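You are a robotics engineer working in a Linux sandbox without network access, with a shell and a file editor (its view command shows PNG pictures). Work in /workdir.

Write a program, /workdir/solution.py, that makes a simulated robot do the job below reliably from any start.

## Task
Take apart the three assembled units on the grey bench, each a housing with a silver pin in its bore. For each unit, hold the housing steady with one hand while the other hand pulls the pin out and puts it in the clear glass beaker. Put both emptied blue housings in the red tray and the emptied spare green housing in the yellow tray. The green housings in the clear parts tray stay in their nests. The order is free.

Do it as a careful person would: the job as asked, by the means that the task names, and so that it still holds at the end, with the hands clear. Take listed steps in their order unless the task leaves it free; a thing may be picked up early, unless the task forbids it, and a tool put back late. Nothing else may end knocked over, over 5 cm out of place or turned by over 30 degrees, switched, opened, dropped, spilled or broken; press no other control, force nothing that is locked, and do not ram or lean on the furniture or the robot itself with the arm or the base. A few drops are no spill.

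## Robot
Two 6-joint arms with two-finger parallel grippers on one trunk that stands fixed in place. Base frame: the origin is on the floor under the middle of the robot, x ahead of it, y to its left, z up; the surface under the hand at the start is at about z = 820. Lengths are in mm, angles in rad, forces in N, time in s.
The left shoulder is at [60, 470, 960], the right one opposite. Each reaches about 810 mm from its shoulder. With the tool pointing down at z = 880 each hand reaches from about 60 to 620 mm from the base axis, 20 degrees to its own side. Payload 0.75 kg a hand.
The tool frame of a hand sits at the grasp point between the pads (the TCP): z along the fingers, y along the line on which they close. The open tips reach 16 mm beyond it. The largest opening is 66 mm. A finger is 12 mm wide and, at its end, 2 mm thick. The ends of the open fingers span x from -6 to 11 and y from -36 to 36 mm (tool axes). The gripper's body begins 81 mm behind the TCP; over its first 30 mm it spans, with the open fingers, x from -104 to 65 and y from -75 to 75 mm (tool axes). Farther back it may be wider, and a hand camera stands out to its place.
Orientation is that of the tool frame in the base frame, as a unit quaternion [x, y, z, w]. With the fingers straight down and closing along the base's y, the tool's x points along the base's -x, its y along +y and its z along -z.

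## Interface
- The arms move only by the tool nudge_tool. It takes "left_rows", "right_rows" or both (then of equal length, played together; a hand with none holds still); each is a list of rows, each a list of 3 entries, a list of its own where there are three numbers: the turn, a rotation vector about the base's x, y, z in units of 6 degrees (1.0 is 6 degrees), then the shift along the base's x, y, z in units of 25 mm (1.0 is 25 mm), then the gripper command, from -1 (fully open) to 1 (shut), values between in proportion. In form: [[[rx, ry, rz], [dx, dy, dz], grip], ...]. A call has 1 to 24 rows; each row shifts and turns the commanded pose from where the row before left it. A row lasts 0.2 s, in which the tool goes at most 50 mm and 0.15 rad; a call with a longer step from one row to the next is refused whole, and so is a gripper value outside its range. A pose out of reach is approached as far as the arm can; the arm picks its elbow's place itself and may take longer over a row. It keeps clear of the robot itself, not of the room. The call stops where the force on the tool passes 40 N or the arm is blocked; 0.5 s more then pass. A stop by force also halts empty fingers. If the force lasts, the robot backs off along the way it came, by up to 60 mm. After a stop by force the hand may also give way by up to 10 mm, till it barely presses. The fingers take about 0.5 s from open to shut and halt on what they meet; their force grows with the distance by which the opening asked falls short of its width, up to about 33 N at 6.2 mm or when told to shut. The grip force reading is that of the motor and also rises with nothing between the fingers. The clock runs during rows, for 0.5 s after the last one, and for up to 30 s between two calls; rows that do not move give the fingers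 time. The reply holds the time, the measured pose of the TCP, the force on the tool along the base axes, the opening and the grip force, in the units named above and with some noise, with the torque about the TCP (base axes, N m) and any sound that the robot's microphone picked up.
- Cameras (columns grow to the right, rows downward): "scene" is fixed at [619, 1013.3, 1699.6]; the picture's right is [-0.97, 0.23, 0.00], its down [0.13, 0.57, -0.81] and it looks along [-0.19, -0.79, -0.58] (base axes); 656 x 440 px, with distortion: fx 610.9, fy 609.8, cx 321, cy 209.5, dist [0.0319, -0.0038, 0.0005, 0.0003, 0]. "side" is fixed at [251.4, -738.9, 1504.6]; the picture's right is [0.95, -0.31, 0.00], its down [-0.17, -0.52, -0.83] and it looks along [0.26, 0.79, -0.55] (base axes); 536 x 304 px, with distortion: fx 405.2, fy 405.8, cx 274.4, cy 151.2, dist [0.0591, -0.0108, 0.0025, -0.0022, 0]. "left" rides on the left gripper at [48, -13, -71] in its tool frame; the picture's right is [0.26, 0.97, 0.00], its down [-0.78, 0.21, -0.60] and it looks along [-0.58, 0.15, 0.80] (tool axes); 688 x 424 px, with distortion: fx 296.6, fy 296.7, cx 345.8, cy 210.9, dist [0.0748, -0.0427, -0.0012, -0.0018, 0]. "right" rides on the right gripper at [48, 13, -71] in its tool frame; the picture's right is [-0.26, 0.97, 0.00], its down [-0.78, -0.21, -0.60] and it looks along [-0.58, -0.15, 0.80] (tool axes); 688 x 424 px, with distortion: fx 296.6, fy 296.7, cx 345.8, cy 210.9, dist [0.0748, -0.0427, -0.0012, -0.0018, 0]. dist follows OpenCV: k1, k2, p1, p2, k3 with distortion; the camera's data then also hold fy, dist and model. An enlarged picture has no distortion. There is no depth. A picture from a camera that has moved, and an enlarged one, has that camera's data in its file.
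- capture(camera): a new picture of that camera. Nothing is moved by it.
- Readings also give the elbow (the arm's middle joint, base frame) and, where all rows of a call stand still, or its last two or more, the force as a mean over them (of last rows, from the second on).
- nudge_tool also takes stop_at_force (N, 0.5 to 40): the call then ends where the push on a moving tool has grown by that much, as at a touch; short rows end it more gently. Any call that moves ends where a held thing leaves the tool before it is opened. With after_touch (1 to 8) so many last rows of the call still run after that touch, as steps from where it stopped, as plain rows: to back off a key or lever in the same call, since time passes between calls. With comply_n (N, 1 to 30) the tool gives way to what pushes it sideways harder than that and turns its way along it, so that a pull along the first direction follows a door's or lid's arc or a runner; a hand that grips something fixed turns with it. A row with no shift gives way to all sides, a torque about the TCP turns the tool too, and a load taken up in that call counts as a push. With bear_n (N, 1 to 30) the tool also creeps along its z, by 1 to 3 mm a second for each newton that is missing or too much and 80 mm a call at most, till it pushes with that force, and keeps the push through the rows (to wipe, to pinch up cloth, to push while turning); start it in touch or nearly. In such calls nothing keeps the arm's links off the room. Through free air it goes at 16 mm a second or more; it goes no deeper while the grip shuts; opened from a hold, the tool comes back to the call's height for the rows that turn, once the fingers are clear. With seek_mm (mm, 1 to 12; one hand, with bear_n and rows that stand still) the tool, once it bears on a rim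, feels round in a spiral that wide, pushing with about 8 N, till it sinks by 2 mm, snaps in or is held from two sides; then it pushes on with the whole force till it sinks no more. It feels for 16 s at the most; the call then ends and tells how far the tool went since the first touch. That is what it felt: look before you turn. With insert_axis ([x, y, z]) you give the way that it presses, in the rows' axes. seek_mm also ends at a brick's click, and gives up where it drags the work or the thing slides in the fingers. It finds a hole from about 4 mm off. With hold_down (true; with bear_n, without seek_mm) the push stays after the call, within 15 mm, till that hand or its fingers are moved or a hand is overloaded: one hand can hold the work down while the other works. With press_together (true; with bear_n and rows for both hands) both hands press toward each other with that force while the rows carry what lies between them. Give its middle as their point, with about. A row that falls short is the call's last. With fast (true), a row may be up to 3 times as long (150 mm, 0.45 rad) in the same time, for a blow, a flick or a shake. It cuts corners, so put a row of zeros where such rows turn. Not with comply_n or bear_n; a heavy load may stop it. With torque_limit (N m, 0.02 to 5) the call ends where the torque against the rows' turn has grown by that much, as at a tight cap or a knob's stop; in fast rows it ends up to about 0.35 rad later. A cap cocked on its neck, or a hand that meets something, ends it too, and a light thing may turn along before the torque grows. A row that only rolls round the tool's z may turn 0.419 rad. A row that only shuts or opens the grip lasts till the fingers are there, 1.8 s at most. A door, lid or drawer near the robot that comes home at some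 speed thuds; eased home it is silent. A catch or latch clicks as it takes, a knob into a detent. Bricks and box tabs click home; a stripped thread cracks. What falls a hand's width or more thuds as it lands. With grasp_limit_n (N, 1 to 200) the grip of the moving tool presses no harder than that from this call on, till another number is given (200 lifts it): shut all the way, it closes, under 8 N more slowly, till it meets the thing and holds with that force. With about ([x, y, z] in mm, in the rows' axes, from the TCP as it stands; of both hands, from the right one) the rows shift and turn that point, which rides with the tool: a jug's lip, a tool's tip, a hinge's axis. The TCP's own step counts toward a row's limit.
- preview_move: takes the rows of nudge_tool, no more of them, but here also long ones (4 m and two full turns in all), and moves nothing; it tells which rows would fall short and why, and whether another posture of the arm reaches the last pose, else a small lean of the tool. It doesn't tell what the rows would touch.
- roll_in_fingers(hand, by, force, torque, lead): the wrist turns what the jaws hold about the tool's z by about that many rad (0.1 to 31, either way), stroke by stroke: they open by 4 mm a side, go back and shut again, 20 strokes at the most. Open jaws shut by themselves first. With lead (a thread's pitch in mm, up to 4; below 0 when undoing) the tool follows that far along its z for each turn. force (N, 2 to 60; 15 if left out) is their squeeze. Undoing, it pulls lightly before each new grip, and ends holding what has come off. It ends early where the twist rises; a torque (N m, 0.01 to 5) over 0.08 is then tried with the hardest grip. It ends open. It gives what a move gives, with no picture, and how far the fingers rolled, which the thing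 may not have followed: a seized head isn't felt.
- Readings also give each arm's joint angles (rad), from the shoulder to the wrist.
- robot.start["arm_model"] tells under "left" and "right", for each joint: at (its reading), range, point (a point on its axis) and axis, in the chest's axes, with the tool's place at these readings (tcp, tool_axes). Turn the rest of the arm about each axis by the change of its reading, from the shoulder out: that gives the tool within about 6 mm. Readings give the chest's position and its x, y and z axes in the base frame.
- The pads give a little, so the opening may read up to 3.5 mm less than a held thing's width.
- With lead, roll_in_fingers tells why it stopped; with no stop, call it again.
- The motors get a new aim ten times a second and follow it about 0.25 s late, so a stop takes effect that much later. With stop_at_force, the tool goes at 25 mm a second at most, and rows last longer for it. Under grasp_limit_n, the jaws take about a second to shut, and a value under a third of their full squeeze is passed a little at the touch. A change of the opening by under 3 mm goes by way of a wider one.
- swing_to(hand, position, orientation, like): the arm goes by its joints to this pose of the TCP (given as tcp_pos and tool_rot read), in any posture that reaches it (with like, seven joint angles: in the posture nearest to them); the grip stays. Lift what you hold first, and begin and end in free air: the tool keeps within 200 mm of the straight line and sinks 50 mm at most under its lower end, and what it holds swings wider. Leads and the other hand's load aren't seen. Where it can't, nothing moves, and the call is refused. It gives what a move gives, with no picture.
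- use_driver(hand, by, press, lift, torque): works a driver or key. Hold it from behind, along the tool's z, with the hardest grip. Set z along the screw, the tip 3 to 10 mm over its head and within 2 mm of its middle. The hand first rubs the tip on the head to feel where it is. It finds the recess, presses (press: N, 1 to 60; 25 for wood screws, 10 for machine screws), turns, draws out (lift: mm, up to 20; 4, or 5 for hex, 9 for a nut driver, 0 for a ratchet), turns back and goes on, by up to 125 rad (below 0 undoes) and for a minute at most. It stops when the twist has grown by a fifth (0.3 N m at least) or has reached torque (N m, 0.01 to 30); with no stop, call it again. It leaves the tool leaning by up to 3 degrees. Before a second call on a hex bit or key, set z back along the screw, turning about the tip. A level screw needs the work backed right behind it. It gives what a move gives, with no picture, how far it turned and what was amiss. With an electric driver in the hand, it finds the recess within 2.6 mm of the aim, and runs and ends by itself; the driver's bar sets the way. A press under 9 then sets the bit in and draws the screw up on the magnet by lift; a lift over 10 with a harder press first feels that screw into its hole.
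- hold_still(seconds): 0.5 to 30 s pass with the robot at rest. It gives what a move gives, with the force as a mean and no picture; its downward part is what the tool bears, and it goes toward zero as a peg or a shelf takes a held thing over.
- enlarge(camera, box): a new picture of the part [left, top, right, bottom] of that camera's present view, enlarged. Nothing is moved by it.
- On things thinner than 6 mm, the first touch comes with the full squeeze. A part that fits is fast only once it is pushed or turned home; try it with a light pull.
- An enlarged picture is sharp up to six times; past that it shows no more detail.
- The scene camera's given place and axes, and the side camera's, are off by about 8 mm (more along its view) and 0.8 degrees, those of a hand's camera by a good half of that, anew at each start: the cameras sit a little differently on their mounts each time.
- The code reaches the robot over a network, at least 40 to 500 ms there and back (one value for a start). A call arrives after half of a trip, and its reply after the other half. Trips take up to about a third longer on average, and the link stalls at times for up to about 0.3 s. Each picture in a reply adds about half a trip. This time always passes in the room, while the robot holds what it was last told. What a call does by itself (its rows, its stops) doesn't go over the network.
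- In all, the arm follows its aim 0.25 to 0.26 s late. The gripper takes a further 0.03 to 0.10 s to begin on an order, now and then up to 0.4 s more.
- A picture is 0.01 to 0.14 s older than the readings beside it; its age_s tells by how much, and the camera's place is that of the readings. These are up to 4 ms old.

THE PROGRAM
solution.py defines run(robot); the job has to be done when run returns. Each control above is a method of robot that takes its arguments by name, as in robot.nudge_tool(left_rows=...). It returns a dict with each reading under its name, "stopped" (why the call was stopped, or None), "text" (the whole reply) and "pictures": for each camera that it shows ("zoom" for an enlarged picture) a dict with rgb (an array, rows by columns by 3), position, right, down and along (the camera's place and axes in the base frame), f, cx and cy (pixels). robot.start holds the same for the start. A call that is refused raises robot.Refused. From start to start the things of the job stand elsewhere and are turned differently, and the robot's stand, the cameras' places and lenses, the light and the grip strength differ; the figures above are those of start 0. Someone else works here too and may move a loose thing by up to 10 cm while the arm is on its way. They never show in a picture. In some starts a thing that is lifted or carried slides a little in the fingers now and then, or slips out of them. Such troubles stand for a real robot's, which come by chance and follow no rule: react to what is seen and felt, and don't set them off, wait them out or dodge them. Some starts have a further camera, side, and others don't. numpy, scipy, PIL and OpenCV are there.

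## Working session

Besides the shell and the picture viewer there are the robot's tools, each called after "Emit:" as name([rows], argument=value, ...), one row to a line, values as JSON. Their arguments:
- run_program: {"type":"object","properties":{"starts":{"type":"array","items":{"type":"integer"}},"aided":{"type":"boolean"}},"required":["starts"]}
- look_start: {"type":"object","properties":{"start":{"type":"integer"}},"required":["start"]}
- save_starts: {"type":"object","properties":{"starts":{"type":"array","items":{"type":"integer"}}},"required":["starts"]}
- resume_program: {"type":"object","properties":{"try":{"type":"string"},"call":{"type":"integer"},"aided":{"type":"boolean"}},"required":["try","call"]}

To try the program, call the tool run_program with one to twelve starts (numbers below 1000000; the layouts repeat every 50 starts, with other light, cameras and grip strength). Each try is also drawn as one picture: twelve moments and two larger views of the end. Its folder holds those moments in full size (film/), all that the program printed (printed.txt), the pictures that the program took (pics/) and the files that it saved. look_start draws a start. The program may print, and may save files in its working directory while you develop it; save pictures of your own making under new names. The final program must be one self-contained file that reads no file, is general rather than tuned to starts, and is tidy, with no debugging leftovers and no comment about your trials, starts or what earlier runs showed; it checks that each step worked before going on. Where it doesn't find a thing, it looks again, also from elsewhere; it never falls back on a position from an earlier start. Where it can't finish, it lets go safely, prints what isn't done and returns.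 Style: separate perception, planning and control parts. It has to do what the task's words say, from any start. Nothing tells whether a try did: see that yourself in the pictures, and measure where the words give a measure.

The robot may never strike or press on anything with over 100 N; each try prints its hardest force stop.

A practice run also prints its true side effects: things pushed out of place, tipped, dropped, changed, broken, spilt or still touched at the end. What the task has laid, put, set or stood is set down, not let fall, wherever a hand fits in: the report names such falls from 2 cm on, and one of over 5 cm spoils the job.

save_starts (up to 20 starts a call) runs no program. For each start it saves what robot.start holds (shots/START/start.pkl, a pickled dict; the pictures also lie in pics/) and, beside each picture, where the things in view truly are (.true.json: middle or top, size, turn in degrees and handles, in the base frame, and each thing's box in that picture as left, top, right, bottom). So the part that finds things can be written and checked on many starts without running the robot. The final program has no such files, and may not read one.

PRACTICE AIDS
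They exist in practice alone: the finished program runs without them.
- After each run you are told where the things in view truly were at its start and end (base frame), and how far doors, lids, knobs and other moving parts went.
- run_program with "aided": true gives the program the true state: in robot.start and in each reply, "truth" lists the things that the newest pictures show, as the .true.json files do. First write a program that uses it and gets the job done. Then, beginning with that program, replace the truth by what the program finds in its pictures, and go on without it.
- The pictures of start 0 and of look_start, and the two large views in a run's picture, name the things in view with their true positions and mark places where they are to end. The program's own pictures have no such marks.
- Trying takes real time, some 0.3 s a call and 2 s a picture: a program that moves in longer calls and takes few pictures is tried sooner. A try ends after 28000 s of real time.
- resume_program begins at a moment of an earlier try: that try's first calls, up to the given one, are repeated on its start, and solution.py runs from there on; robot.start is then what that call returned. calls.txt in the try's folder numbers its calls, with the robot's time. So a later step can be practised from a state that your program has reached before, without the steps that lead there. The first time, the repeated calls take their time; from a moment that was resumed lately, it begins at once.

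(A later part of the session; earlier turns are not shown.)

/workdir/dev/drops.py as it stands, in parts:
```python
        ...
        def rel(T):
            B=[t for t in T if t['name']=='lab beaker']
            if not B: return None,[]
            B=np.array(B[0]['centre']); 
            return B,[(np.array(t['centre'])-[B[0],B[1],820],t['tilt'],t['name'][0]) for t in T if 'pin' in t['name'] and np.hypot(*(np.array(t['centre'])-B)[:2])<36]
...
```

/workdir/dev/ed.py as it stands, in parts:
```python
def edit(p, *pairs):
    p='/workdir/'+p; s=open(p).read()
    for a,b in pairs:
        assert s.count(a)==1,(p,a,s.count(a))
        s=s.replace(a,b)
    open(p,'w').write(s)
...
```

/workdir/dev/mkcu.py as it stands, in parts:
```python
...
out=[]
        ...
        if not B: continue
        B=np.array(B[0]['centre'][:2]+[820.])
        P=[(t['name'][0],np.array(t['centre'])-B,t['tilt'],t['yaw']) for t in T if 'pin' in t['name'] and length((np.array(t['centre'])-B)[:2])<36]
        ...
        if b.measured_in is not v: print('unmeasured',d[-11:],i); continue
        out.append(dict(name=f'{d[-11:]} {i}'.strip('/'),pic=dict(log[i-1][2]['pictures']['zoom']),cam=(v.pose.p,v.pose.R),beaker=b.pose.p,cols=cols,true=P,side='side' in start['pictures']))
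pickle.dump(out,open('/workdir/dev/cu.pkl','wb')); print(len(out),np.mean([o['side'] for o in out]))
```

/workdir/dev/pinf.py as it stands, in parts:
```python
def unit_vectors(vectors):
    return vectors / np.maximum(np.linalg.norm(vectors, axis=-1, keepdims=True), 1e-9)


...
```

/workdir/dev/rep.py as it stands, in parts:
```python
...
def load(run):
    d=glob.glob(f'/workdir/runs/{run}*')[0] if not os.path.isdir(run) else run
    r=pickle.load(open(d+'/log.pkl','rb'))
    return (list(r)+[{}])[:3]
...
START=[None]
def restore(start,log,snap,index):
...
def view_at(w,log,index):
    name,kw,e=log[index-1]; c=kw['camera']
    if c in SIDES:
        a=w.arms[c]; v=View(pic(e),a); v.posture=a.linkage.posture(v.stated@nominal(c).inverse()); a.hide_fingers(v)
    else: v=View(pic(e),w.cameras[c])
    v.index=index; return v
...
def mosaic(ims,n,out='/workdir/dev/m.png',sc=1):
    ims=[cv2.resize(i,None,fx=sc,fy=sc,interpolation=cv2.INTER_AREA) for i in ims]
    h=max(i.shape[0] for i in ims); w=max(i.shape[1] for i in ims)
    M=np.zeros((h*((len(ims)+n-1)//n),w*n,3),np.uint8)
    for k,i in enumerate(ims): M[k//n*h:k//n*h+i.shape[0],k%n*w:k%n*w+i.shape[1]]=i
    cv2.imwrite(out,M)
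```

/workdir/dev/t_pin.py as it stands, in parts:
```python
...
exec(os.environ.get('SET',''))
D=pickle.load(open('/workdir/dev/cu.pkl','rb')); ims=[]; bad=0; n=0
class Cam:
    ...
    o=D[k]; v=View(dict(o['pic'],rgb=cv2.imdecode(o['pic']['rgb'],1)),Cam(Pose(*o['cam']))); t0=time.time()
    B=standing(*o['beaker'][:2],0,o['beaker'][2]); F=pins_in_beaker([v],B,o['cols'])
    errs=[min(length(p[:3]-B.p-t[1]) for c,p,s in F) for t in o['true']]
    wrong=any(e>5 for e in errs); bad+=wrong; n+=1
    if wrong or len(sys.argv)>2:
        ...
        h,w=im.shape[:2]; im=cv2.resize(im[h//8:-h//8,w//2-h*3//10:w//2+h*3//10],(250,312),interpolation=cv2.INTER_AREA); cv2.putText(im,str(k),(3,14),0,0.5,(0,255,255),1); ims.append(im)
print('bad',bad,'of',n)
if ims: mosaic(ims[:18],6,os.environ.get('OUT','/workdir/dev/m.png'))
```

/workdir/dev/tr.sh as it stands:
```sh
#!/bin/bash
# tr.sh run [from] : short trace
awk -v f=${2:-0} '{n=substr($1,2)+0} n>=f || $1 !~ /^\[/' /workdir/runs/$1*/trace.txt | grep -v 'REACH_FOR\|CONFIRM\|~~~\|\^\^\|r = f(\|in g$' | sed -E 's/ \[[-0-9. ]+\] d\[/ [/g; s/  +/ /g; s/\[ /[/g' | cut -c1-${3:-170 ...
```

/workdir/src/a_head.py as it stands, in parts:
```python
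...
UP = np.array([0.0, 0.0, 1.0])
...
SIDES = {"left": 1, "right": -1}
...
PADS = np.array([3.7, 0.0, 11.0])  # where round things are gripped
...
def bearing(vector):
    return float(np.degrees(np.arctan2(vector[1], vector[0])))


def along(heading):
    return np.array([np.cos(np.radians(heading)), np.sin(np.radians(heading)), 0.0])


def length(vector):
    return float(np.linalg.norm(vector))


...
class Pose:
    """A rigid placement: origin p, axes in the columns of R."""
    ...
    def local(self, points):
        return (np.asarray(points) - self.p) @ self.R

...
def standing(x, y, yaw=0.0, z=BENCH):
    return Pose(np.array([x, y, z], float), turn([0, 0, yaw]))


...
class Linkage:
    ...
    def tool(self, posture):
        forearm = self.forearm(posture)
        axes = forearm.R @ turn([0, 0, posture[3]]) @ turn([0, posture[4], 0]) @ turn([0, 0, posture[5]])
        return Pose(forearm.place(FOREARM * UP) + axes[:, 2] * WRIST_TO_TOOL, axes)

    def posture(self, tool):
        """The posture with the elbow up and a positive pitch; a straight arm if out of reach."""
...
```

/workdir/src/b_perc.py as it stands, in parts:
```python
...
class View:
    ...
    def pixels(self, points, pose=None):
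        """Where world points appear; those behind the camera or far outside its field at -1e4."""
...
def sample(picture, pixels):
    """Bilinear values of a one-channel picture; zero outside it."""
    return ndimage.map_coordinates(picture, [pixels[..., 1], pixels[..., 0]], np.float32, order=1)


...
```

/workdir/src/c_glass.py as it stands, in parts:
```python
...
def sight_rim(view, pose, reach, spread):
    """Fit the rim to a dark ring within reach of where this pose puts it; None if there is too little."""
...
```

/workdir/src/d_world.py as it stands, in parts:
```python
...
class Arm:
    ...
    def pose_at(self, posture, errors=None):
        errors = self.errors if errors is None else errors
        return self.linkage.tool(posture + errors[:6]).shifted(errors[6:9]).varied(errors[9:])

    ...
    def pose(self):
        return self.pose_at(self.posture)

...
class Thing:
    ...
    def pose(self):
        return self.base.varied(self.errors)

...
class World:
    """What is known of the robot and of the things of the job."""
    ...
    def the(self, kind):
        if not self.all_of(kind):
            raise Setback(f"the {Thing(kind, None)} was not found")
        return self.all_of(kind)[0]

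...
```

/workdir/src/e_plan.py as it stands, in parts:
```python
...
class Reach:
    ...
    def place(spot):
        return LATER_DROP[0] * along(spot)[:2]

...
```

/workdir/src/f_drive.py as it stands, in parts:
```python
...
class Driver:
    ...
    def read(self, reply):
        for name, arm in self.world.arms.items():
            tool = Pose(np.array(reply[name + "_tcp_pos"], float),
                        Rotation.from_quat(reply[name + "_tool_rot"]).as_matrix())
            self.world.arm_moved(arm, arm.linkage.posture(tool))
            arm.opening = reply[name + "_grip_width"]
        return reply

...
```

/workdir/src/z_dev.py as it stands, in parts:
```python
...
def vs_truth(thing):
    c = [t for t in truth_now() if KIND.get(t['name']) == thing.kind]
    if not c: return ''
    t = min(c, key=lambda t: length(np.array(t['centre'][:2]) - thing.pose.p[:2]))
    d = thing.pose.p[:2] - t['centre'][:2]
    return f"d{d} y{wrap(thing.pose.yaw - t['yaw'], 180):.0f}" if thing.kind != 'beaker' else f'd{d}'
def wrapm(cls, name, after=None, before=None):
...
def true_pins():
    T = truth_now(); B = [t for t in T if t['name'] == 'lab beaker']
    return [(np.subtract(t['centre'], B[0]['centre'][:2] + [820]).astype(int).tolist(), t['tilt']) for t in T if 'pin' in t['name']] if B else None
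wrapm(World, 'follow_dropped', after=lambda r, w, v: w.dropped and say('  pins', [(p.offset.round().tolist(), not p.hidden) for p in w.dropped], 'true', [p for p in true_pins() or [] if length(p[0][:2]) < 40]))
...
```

View /workdir/dev/m.png

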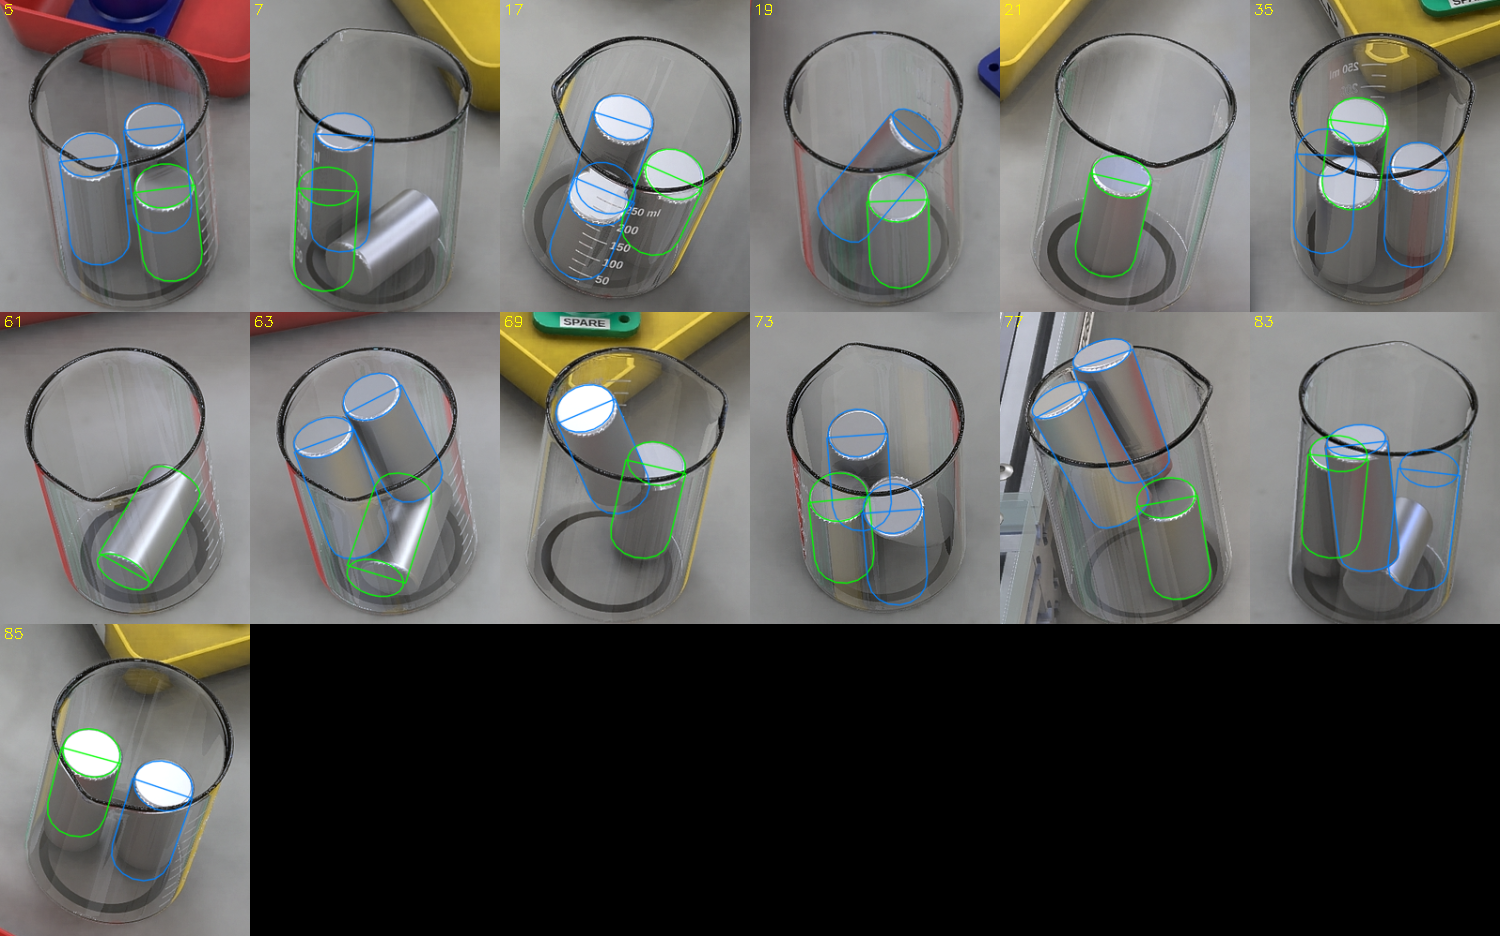

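```bash
cd /workdir; cat > dev/t_spout.py <<'E'
exec(open('/workdir/dev/rep.py').read())
VERBOSE=False
ims=[]
for r,i in (('019_start11',18),('019_start10',18),('019_start21',18),('020_start24',18),('020_start28',18),('020_start27',18),('019_start13',18),('019_start17',18)):
    start,log,snap=load(r); START[0]=start
    i=[k for k,l in enumerate(log,1) if l[0]=='enlarge'][0]
    j=min(k for k in snap if k>i); w,_=restore(start,log,snap,j); v=view_at(w,log,i); b=w.the('beaker')
    T=[t for t in log[i-1][2]['truth'] if t['name']=='lab beaker'][0]
    ang=np.arange(0,360,1.); rad=np.arange(24,48,0.2)
    P=b.pose.p+np.array([[q*along(a+T['yaw']) for a in ang] for q in rad])+94*UP
    im=sample(v.brightness,v.pixels(P)).astype(np.uint8); im=cv2.cvtColor(cv2.resize(im,None,fx=2,fy=1),cv2.COLOR_GRAY2BGR)
    cv2.line(im,(0,53),(720,53),(0,255,255),1)
    ray=b.pose.p-v.pose.p; x=int(2*((bearing(-ray)-T['yaw'])%360)); cv2.line(im,(x,0),(x,20),(0,0,255),2)
    ims.append(im); print(r,b.pose.p[:2]-T['centre'][:2],T['size'],round(np.degrees(np.arcsin(-ray[2]/length(ray)))))
mosaic(ims,2)
E
OMP_NUM_THREADS=1 python dev/t_spout.py
```

```text
019_start11 [6.5 0.8] [75.0, 71.0, 95.0] 47
019_start10 [ 5.  -7.6] [75.0, 71.0, 95.0] 54
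019_start21 [ 2.  -2.1] [75.0, 71.0, 95.0] 65
020_start24 [ 0.  -3.7] [75.0, 71.0, 95.0] 56
020_start28 [10.   2.3] [75.0, 71.0, 95.0] 45
020_start27 [7.9 4.1] [75.0, 71.0, 95.0] 59
019_start13 [ 7.5 -6.6] [75.0, 71.0, 95.0] 54
019_start17 [-2.5  2.9] [75.0, 71.0, 95.0] 47
```

View /workdir/dev/m.png

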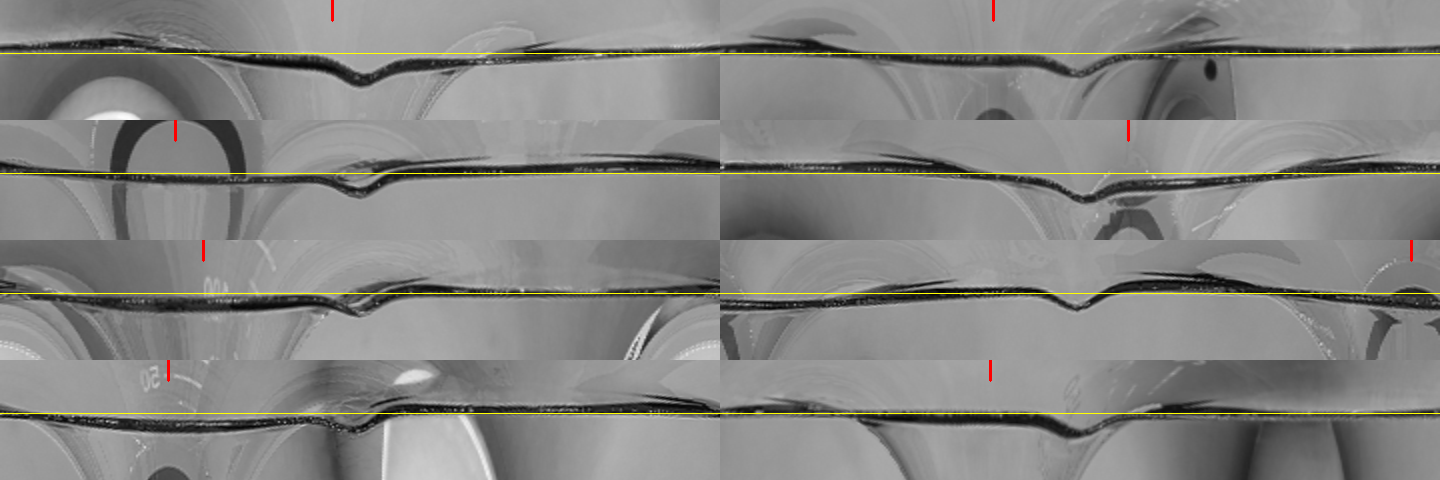

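```bash
cd /workdir; python - <<'E'
import sys; sys.path.insert(0,'dev'); from ed import *
edit('dev/mkcu.py',("B=np.array(B[0]['centre'][:2]+[820.])","B=np.array(B[0]['centre'][:2]+[820.])+2*along(B[0]['yaw'])"),
("        out.append(dict(","        s=sight_rim(v,b.pose,4,[0.3,0.3,1e-3,5,5,1e-3])\n        out.append(dict(own=s.pose.p if s else b.pose.p,"))
edit('dev/drops.py',("B=np.array(B[0]['centre']); ","B=np.array(B[0]['centre'])+2*np.array([np.cos(np.radians(B[0]['yaw'])),np.sin(np.radians(B[0]['yaw'])),0]); "))
edit('src/z_dev.py',("    d = thing.pose.p[:2] - t['centre'][:2]\n","    d = thing.pose.p[:2] - t['centre'][:2] - (thing.kind == 'beaker') * 2 * along(t['yaw'])[:2]\n"),
("np.subtract(t['centre'], B[0]['centre'][:2] + [820]).astype(int)","(np.subtract(t['centre'], B[0]['centre'][:2] + [820]) - 2 * along(B[0]['yaw'])).round().astype(int)"))
edit('dev/t_pin.py',("B=standing(*o['beaker'][:2],0,o['beaker'][2])","B=standing(*o['own'][:2],0,o['own'][2])"),
("    wrong=any(","""    u=unit_vectors((B.p-v.pose.p)*[1,1,0]); el=np.degrees(np.arcsin(unit_vectors(v.pose.p-B.p)[2]))
    for t in o['true']:
        for c,p,s in F:
            if t[2]==0 and length(p[:3]-B.p-t[1])<7 and (c=='green')==(t[0]=='s'): BI.append(((p[:3]-B.p-t[1])@u,(p[:3]-B.p-t[1])@np.cross(UP,u),p[2]-B.p[2]-t[1][2],(o['beaker']-o['own'])@u,el))
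    wrong=any("""),("ims=[]; bad=0","ims=[]; BI=[]; bad=0"),("print('bad'","BI=np.array(BI); print(BI.mean(0),BI.std(0)); print('bad'"))
E
OMP_NUM_THREADS=1 timeout 550 python dev/mkcu.py 017 018 019 020;(OMP_NUM_THREADS=1 OUT=/workdir/dev/m1.png timeout 550 python dev/t_pin.py "range(0,93,2)" > /tmp/a.txt &  OMP_NUM_THREADS=1 timeout 550 python dev/t_pin.py "range(1,93,2)" > /tmp/b.txt; wait); tail -qn2 /tmp/a.txt /tmp/b.txt | cut -c1-230;  OMP_NUM_THREADS=1 python dev/drops.py 018 019 020 | sed 's/=>.*//' | grep -o '[as](r[0-9]* b[-0-9]* z[6-9][0-9] t[0-9])' | awk -F'[r (]' '{print $3}' | tr '\n' ' '
```

```text
93 1.0
[-1.9 -0.2 -0.   0.1 52.4] [1.2 1.  0.4 0.4 6.7]
bad 15 of 47
[-1.7 -0.  -0.   0.2 51.8] [1.4 1.4 0.4 0.3 6.8]
bad 15 of 46
14 13 15 10 14 14 11 14 15 13 13 16 11 16 14 13 14 15 12 16 13 13 13 12 15 9 14 16 13 14 15 12 13 13 12 16 15 11 13 13 13 15 11 14 14 11 14 16 10 10 15 13 17 16 15 14 16 15 14 17 17 16 15 14 15 16 16 16 15 15 16 16 17 12 14 16 14 15 18 14 11 17 16 13 
```

```bash
cd /workdir; cat > dev/t_slip.py <<'E'
exec(open('/workdir/dev/rep.py').read())
VERBOSE=False
for d in sorted(sum([glob.glob(f'/workdir/runs/{r}*') for r in sys.argv[1:]],[])):
    try: start,log,snap=load(d)
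    except Exception: continue
    for arm in SIDES:
        held=None
        for i,(name,kw,e) in enumerate(log,1):
            if name!='nudge_tool' or not isinstance(e,dict) or arm+'_rows' not in kw: continue
            w=e[arm+'_grip_width']; g=kw[arm+'_rows'][-1][2]; asked=33*(1-g); tool=Pose(np.array(e[arm+'_tcp_pos']),Rotation.from_quat(e[arm+'_tool_rot']).as_matrix())
            if e['stopped'] and 'left the' in e['stopped']: print(d[-11:],i,arm,'LEFT',w,e[arm+'_gripper_force'],e[arm+'_wrist_force'],tool.p-last.p,len(kw[arm+'_rows']),[(t['name'][:5],t['centre'],t['tilt']) for t in e.get('truth',[]) if length(np.array(t['centre'])-tool.p)<90])
            last=tool
            if asked<33 and w>asked+5 and w<43:
                T=[t for t in e.get('truth',[]) if ('pin' in t['name'] if w<30 else 'housing' in t['name']) and length(np.array(t['centre'])-tool.p)<50]
                if not T: continue
                t=min(T,key=lambda t:length(np.array(t['centre'])-tool.p)); rel=tool.local(np.array(t['centre'],float))
                if held and length(rel-held[0])>3.2: print(d[-11:],i,arm,t['name'],'moved',rel-held[0],'tilt',held[1],t['tilt'],'w',held[2],w,'z',t['centre'][2]-820)
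                held=(rel,t['tilt'],w)
            else: held=None
E
OMP_NUM_THREADS=1 timeout 550 python dev/t_slip.py 016 017 018 019 020 | cut -c1-260 | head -70
```

```text
/016_start0 36 left aluminium pin moved [5.  1.9 6.1] tilt 1 1 w 23.6 23.6 z 147.0
/016_start0 95 left aluminium pin moved [4.9 1.8 4.7] tilt 0 2 w 23.6 23.7 z 142.0
/016_start0 97 left aluminium pin moved [  1.8 -13.8   1.1] tilt 2 37 w 23.7 23.7 z 234.0
/016_start0 103 left aluminium pin moved [-2.5 13.4 -1.2] tilt 37 2 w 23.7 23.7 z 127.0
/016_start0 105 left aluminium pin moved [  2.7 -14.1   0. ] tilt 2 37 w 23.7 23.7 z 234.0
/016_start0 108 left aluminium pin moved [-2.3 14.4 -0.4] tilt 37 2 w 23.7 23.7 z 127.0
/016_start0 110 left aluminium pin moved [  3.  -14.    1.8] tilt 2 37 w 23.7 23.4 z 232.0
/016_start1 34 left aluminium pin moved [-0.4 -3.1 -2.4] tilt 1 2 w 24.1 24.1 z 145.0
/016_start1 99 left aluminium pin moved [-2.8 -2.7 -1.9] tilt 0 2 w 23.8 23.8 z 140.0
/016_start1 63 right bearing housing moved [-0.3 -4.4  1.7] tilt 0 1 w 35.2 35.2 z 81.0
/016_start1 65 right bearing housing moved [ -6.2 -15.2   3. ] tilt 1 21 w 35.2 35.2 z 247.0
/016_start1 68 right bearing housing moved [ 6.  14.8 -1.6] tilt 21 1 w 35.2 35.2 z 68.0
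/016_start1 128 right bearing housing moved [ 4.8  0.4 -8.3] tilt 0 1 w 35.1 35.1 z 85.0
/016_start1 130 right bearing housing moved [ -6.8 -12.4   5.6] tilt 1 12 w 35.1 35.0 z 245.0
/016_start1 133 right bearing housing moved [ 7.2 12.8 -3.7] tilt 12 2 w 35.0 35.0 z 69.0
/016_start1 135 right bearing housing moved [ -4.9 -13.7  15.5] tilt 2 8 w 35.0 35.1 z 232.0
/016_start2 35 left aluminium pin moved [-2.4  6.6  4.9] tilt 1 1 w 23.5 23.6 z 151.0
/016_start2 99 left aluminium pin moved [1.8 5.9 3.8] tilt 1 1 w 23.9 23.9 z 140.0
/016_start2 155 left short aluminium pin moved [3.2 0.3 1. ] tilt 2 2 w 24.1 24.1 z 131.0
/016_start2 157 left short aluminium pin moved [3.1 4.5 2. ] tilt 2 41 w 24.1 24.1 z 236.0
/016_start2 163 left short aluminium pin moved [-3.1 -4.1 -2.6] tilt 41 3 w 24.1 24.1 z 123.0
/016_start2 165 left short aluminium pin moved [3.  4.6 2.6] tilt 3 41 w 24.1 24.1 z 237.0
/016_start3 37 left aluminium pin moved [3.4 0.2 4.4] tilt 0 5 w 23.5 23.5 z 209.0
/016_start3 99 left aluminium pin moved [ 1.5 -7.5  1.7] tilt 1 34 w 23.7 23.7 z 224.0
/016_start3 105 left aluminium pin moved [-1.6  7.7 -1.6] tilt 34 2 w 23.7 23.6 z 129.0
/016_start3 116 left aluminium pin moved [-9.1  0.6 -4.1] tilt 2 26 w 23.8 23.8 z 84.0
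/016_start3 201 left spare bearing housing moved [ 0.4 -5.4  0.9] tilt 1 3 w 39.9 39.9 z 240.0
/016_start3 204 left spare bearing housing moved [ 0.2  5.5 -0.8] tilt 3 1 w 39.9 39.9 z 73.0
/016_start3 168 right short aluminium pin moved [-1.9  0.9 -3.7] tilt 1 1 w 23.6 23.6 z 150.0
/017_start0 45 left aluminium pin moved [-0.7  3.4 -0.6] tilt 1 7 w 23.9 23.9 z 93.0
/017_start0 101 left aluminium pin moved [4.7 1.7 4.8] tilt 0 1 w 23.7 23.7 z 144.0
/017_start0 164 left short aluminium pin moved [-1.2 -3.  -2. ] tilt 1 1 w 23.6 23.6 z 140.0
/017_start0 172 left short aluminium pin moved [  8.  -15.6   7.1] tilt 1 55 w 23.6 23.6 z 221.0
/017_start0 180 left short aluminium pin moved [-6.4 15.6 -5.2] tilt 55 3 w 23.6 23.6 z 137.0
/017_start0 188 left short aluminium pin moved [ 11.3 -14.7  10.5] tilt 3 51 w 23.6 23.6 z 214.0
/017_start0 192 left short aluminium pin moved [-9.  15.1 -7. ] tilt 51 8 w 23.6 23.6 z 134.0
/017_start0 200 left short aluminium pin moved [  8.5 -15.2   8.4] tilt 8 45 w 23.6 23.6 z 214.0
/017_start0 204 left short aluminium pin moved [-7.1 17.  -5.8] tilt 45 10 w 23.6 23.6 z 132.0
/017_start0 212 left short aluminium pin moved [  8.1 -18.1   5.7] tilt 10 45 w 23.6 23.6 z 214.0
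/017_start0 216 left short aluminium pin moved [-8.7 16.1 -7.8] tilt 45 10 w 23.6 23.6 z 131.0
/017_start0 224 left short aluminium pin moved [  7.8 -15.6   7.8] tilt 9 45 w 23.6 23.6 z 214.0
/017_start0 228 left short aluminium pin moved [-6.7 17.3 -6. ] tilt 45 10 w 23.6 23.6 z 132.0
/017_start0 236 left short aluminium pin moved [  7.8 -17.5   5.7] tilt 10 45 w 23.6 23.6 z 214.0
/017_start0 240 left short aluminium pin moved [-8.9 15.1 -7.1] tilt 45 10 w 23.6 23.6 z 133.0
/017_start0 246 left short aluminium pin moved [3.4 0.6 0.5] tilt 9 7 w 23.6 23.6 z 128.0
/017_start1 106 left aluminium pin moved [-3.  -2.9 -1.5] tilt 1 1 w 23.9 23.9 z 144.0
/017_start1 174 left short aluminium pin moved [-2.6 -2.1 -1. ] tilt 0 3 w 23.5 23.6 z 163.0
/017_start1 204 left short aluminium pin moved [ 1.3 -2.9 -3.5] tilt 38 2 w 23.6 23.6 z 139.0
/017_start1 222 left short aluminium pin moved [-0.6  2.5  2.4] tilt 1 40 w 23.5 23.5 z 218.0
/017_start1 226 left short aluminium pin moved [ 1.7 -3.1 -2.2] tilt 40 1 w 23.5 23.5 z 140.0
/017_start1 72 right bearing housing moved [ 1.4 -4.3  6. ] tilt 0 2 w 35.3 35.2 z 84.0
/017_start1 140 right bearing housing moved [  4.1   2.4 -10.8] tilt 0 1 w 35.6 35.6 z 88.0
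/017_start2 35 left aluminium pin moved [-3.4  0.3  2. ] tilt 1 0 w 24.1 24.1 z 145.0
/017_start2 43 left aluminium pin moved [ 0.7  3.7 -0.3] tilt 0 37 w 24.1 24.1 z 214.0
/017_start2 51 left aluminium pin moved [-0.6 -3.6 -0.8] tilt 37 1 w 24.1 24.1 z 144.0
/017_start2 107 left aluminium pin moved [1.9 9.2 5.1] tilt 1 11 w 24.1 24.1 z 114.0
/017_start2 116 left aluminium pin moved [ 2.2 -4.8 -4.8] tilt 1 42 w 24.1 24.1 z 215.0
/017_start2 124 left aluminium pin moved [-2.3  5.5  4. ] tilt 42 0 w 24.1 24.1 z 146.0
/017_start2 182 left short aluminium pin moved [4.9 3.5 3.7] tilt 1 1 w 24.0 24.0 z 144.0
/017_start2 226 left spare bearing housing moved [-2.8 -2.5  0.3] tilt 0 0 w 40.0 40.0 z 84.0
/017_start2 78 right bearing housing moved [ 3.4 -0.7 -1.1] tilt 0 0 w 36.1 36.1 z 86.0
/017_start4 46 left aluminium pin moved [ 2.8 -7.3  5.5] tilt 1 41 w 23.6 23.6 z 213.0
/017_start4 54 left aluminium pin moved [-1.6  6.4 -2.7] tilt 41 4 w 23.6 23.6 z 145.0
/017_start4 62 left aluminium pin moved [ 0.  -7.6  4.8] tilt 4 38 w 23.6 23.6 z 212.0
/017_start4 66 left aluminium pin moved [-0.9  7.6 -2.6] tilt 38 8 w 23.6 23.6 z 144.0
/017_start4 74 left aluminium pin moved [ 1.  -7.2  2. ] tilt 7 39 w 23.7 23.7 z 210.0
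/017_start4 78 left aluminium pin moved [-1.6  7.7 -2.3] tilt 39 6 w 23.7 23.7 z 138.0
/017_start4 86 left aluminium pin moved [ 0.6 -7.6  2.5] tilt 5 40 w 23.7 23.6 z 208.0
/017_start4 90 left aluminium pin moved [-0.6  7.5 -1.9] tilt 40 5 w 23.6 23.6 z 137.0
/017_start4 98 left aluminium pin moved [ 0.5 -6.9  2.6] tilt 5 40 w 23.6 23.6 z 210.0Traceback (most recent call last):
  File "/workdir/dev/t_slip.py", line 17, in <module>
    if held and length(rel-held[0])>3.2: print(d[-11:],i,arm,t['name'],'moved',rel-held[0],'tilt',held[1],t['tilt'],'w',held[2],w,'z',t['centre'][2]-820)
                                         ~~~~~^^^^^^^^^^^^^^^^^^^^^^^^^^^^^^^^^^^^^^^^^^^^^^^^^^^^^^^^^^^^^^^^^^^^^^^^^^^^^^^^^^^^^^^^^^^^^^^^^^^^^^^^^^^
BrokenPipeError: [Errno 32] Broken pipe
```

```bash
cd /workdir; python - <<'E'
import sys; sys.path.insert(0,'dev'); from ed import *
edit('dev/t_slip.py',("            last=tool\n","""            last=tool
            ks=[k for k in snap if k<=i]
            if not ks: continue
            a=W.arms[arm]; a.errors=snap[max(snap)]['arms'][arm][0].copy(); a.errors[9:]=0; tool=a.pose_at(a.linkage.posture(tool))
"""),("    for arm in SIDES:","    W=World(start)\n    for arm in SIDES:"),
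("rel=tool.local(np.array(t['centre'],float))","c=np.array(t['centre'],float); off=off if held else c-tool.place(PADS)-[0,0,(c-tool.place(PADS))[2]]; rel=tool.local(c-off)"),
("length(rel-held[0])>3.2","length(rel-held[0])>5.5"))
E
OMP_NUM_THREADS=1 timeout 550 python dev/t_slip.py 017_start5 018 019 020 | cut -c1-260 | head -50
```

```text
/017_start5 182 left LEFT 0.0 20.1 [4.9, -7.3, 3.0] [-1.2 -2.1 36.1] 8 [('beari', [407.0, -199.0, 832.0], 1), ('alumi', [408.0, -198.0, 848.0], 0)]
/018_start0 129 right bearing housing moved [ 3.3  3.5 -3.5] tilt 0 0 w 36.0 36.0 z 85.0
/018_start7 80 right bearing housing moved [ 4.2  2.7 -4.1] tilt 0 6 w 35.1 35.1 z 139.0
019_start11 194 right aluminium pin moved [ 1.7  0.3 -7.3] tilt 0 12 w 23.7 23.8 z 135.0
019_start11 195 right aluminium pin moved [-0.6 -0.1 -6. ] tilt 12 38 w 23.8 24.0 z 107.0
019_start16 67 right bearing housing moved [ 3.6  5.1 -2. ] tilt 1 1 w 35.1 35.1 z 86.0
020_start25 90 right aluminium pin moved [12.5 -0.7  6.8] tilt 0 0 w 23.9 23.9 z 50.0
020_start25 212 right bearing housing moved [3.8 0.3 4.1] tilt 1 1 w 34.8 34.8 z 72.0
020_start25 213 right bearing housing moved [ 0.2 -0.4  5.9] tilt 1 5 w 34.8 34.8 z 120.0
020_start25 230 right bearing housing moved [0.7 1.7 6.1] tilt 23 6 w 34.8 34.8 z 74.0
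020_start28 178 right aluminium pin moved [-5.   0.3  2.8] tilt 1 13 w 24.0 23.9 z 133.0
020_start28 180 right aluminium pin moved [-7.3 -0.1  1.4] tilt 18 41 w 23.9 23.8 z 111.0
020_start67 205 left LEFT 19.2 0.1 [-3.7, 2.3, 1.8] [ 0.6 -1.5 41.1] 8 [('beari', [360.0, 30.0, 832.0], 0), ('alumi', [360.0, 30.0, 848.0], 0)]
020_start67 234 left LEFT 16.1 0.1 [-0.2, 0.5, 3.2] [ 0.  -0.8 37.4] 8 [('beari', [361.0, 31.0, 832.0], 0), ('alumi', [360.0, 31.0, 848.0], 0)]
020_start67 296 right bearing housing moved [5.3 5.4 2.4] tilt 0 0 w 36.0 36.3 z 82.0
```

```bash
cd /workdir; OMP_NUM_THREADS=1 python dev/drops.py 016 017 018 019 020 > /tmp/d.txt; echo standing; sed 's/.*=>//' /tmp/d.txt | grep -o '[as](r[0-9]* b[-0-9]* z\(32\|28\) t0)' | awk -F'[r (]' '{print $3}' | sort -n | uniq -c | tr '\n' ';'; echo; echo held 020;  grep 020_ /tmp/d.txt | sed 's/=>.*//' | grep -o '[as](r[0-9]* b[-0-9]* z[6-9][0-9] t[0-9])' | tr '\n' ' '; echo; dev/tr.sh 020_start22 36 | grep -A8 DROP | head -32
```

```text
standing
      2 3;      1 4;      2 5;      1 6;      1 7;      1 11;      2 12;      2 13;      5 14;      4 15;      7 16;     55 17;     60 18;     18 19;
held 020
a(r15 b-70 z78 t5) a(r13 b52 z83 t7) s(r17 b-157 z86 t7) s(r16 b63 z73 t5) a(r15 b-71 z79 t7) a(r14 b156 z82 t7) s(r16 b56 z75 t6) a(r15 b-1 z78 t6) a(r14 b-149 z78 t7) s(r17 b-118 z84 t5) a(r17 b-32 z65 t7) a(r16 b87 z80 t7) s(r15 b54 z77 t6) a(r14 b-163 z81 t4) a(r15 b-29 z86 t9) s(r16 b45 z75 t5) a(r16 b-176 z74 t6) a(r16 b-90 z77 t8) s(r15 b-113 z84 t5) a(r15 b-9 z82 t7) a(r16 b-54 z70 t5) s(r16 b51 z90 t7) s(r17 b62 z71 t5) a(r12 b170 z81 t8) a(r14 b-82 z81 t6) s(r16 b61 z71 t6) a(r14 b167 z78 t8) a(r15 b-83 z76 t7) s(r18 b0 z69 t5) a(r14 b120 z77 t6) a(r11 b-123 z78 t7) s(r17 b58 z79 t5) a(r16 b-12 z72 t7) a(r13 b108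 z76 t5) 
[92] DROP left cpu 37
[95] see left #95 red [13.5 0.4] y-0 | yellow [13.1 5.7] y-0 | beaker [14.2 2.8]
[97] see left #97 red [13.5 0.4] y-0
[99] go left x1 1.1 [0.3 0.6 -0.9]
[101] go left x2 0.5 [-0. -0.4 -0.3]
[103] go left x2 0.9 [-0.5 -0.3 0.7]
[104] opening left 29.5 -> 30.1
[108] see left #108 red [13.4 0.5] y-0 | yellow? [13. 5.7] y-0
[110] opening right 66.0 -> 65.1
--
[160] DROP left cpu 51
[162] see left #162 red? [12.7 -0. ] y0 | blue? [11.7 -0.6] y0 | blue? [12.2 0.5] y1 | beaker [14. 1.5]
[164] see left #164 red [12.7 -0. ] y0 | blue? [11.7 -0.6] y0
[166] go left x1 0.6 [-0.4 -0.4 0. ]
[167] go left x1 1.6 [0.5 1.6 0.1]
[168] go left x1 1.2 [0.3 1.1 -0.5]
[169] opening left 29.5 -> 30.0
[173] see left #173 
[175] opening right 66.0 -> 65.6
```

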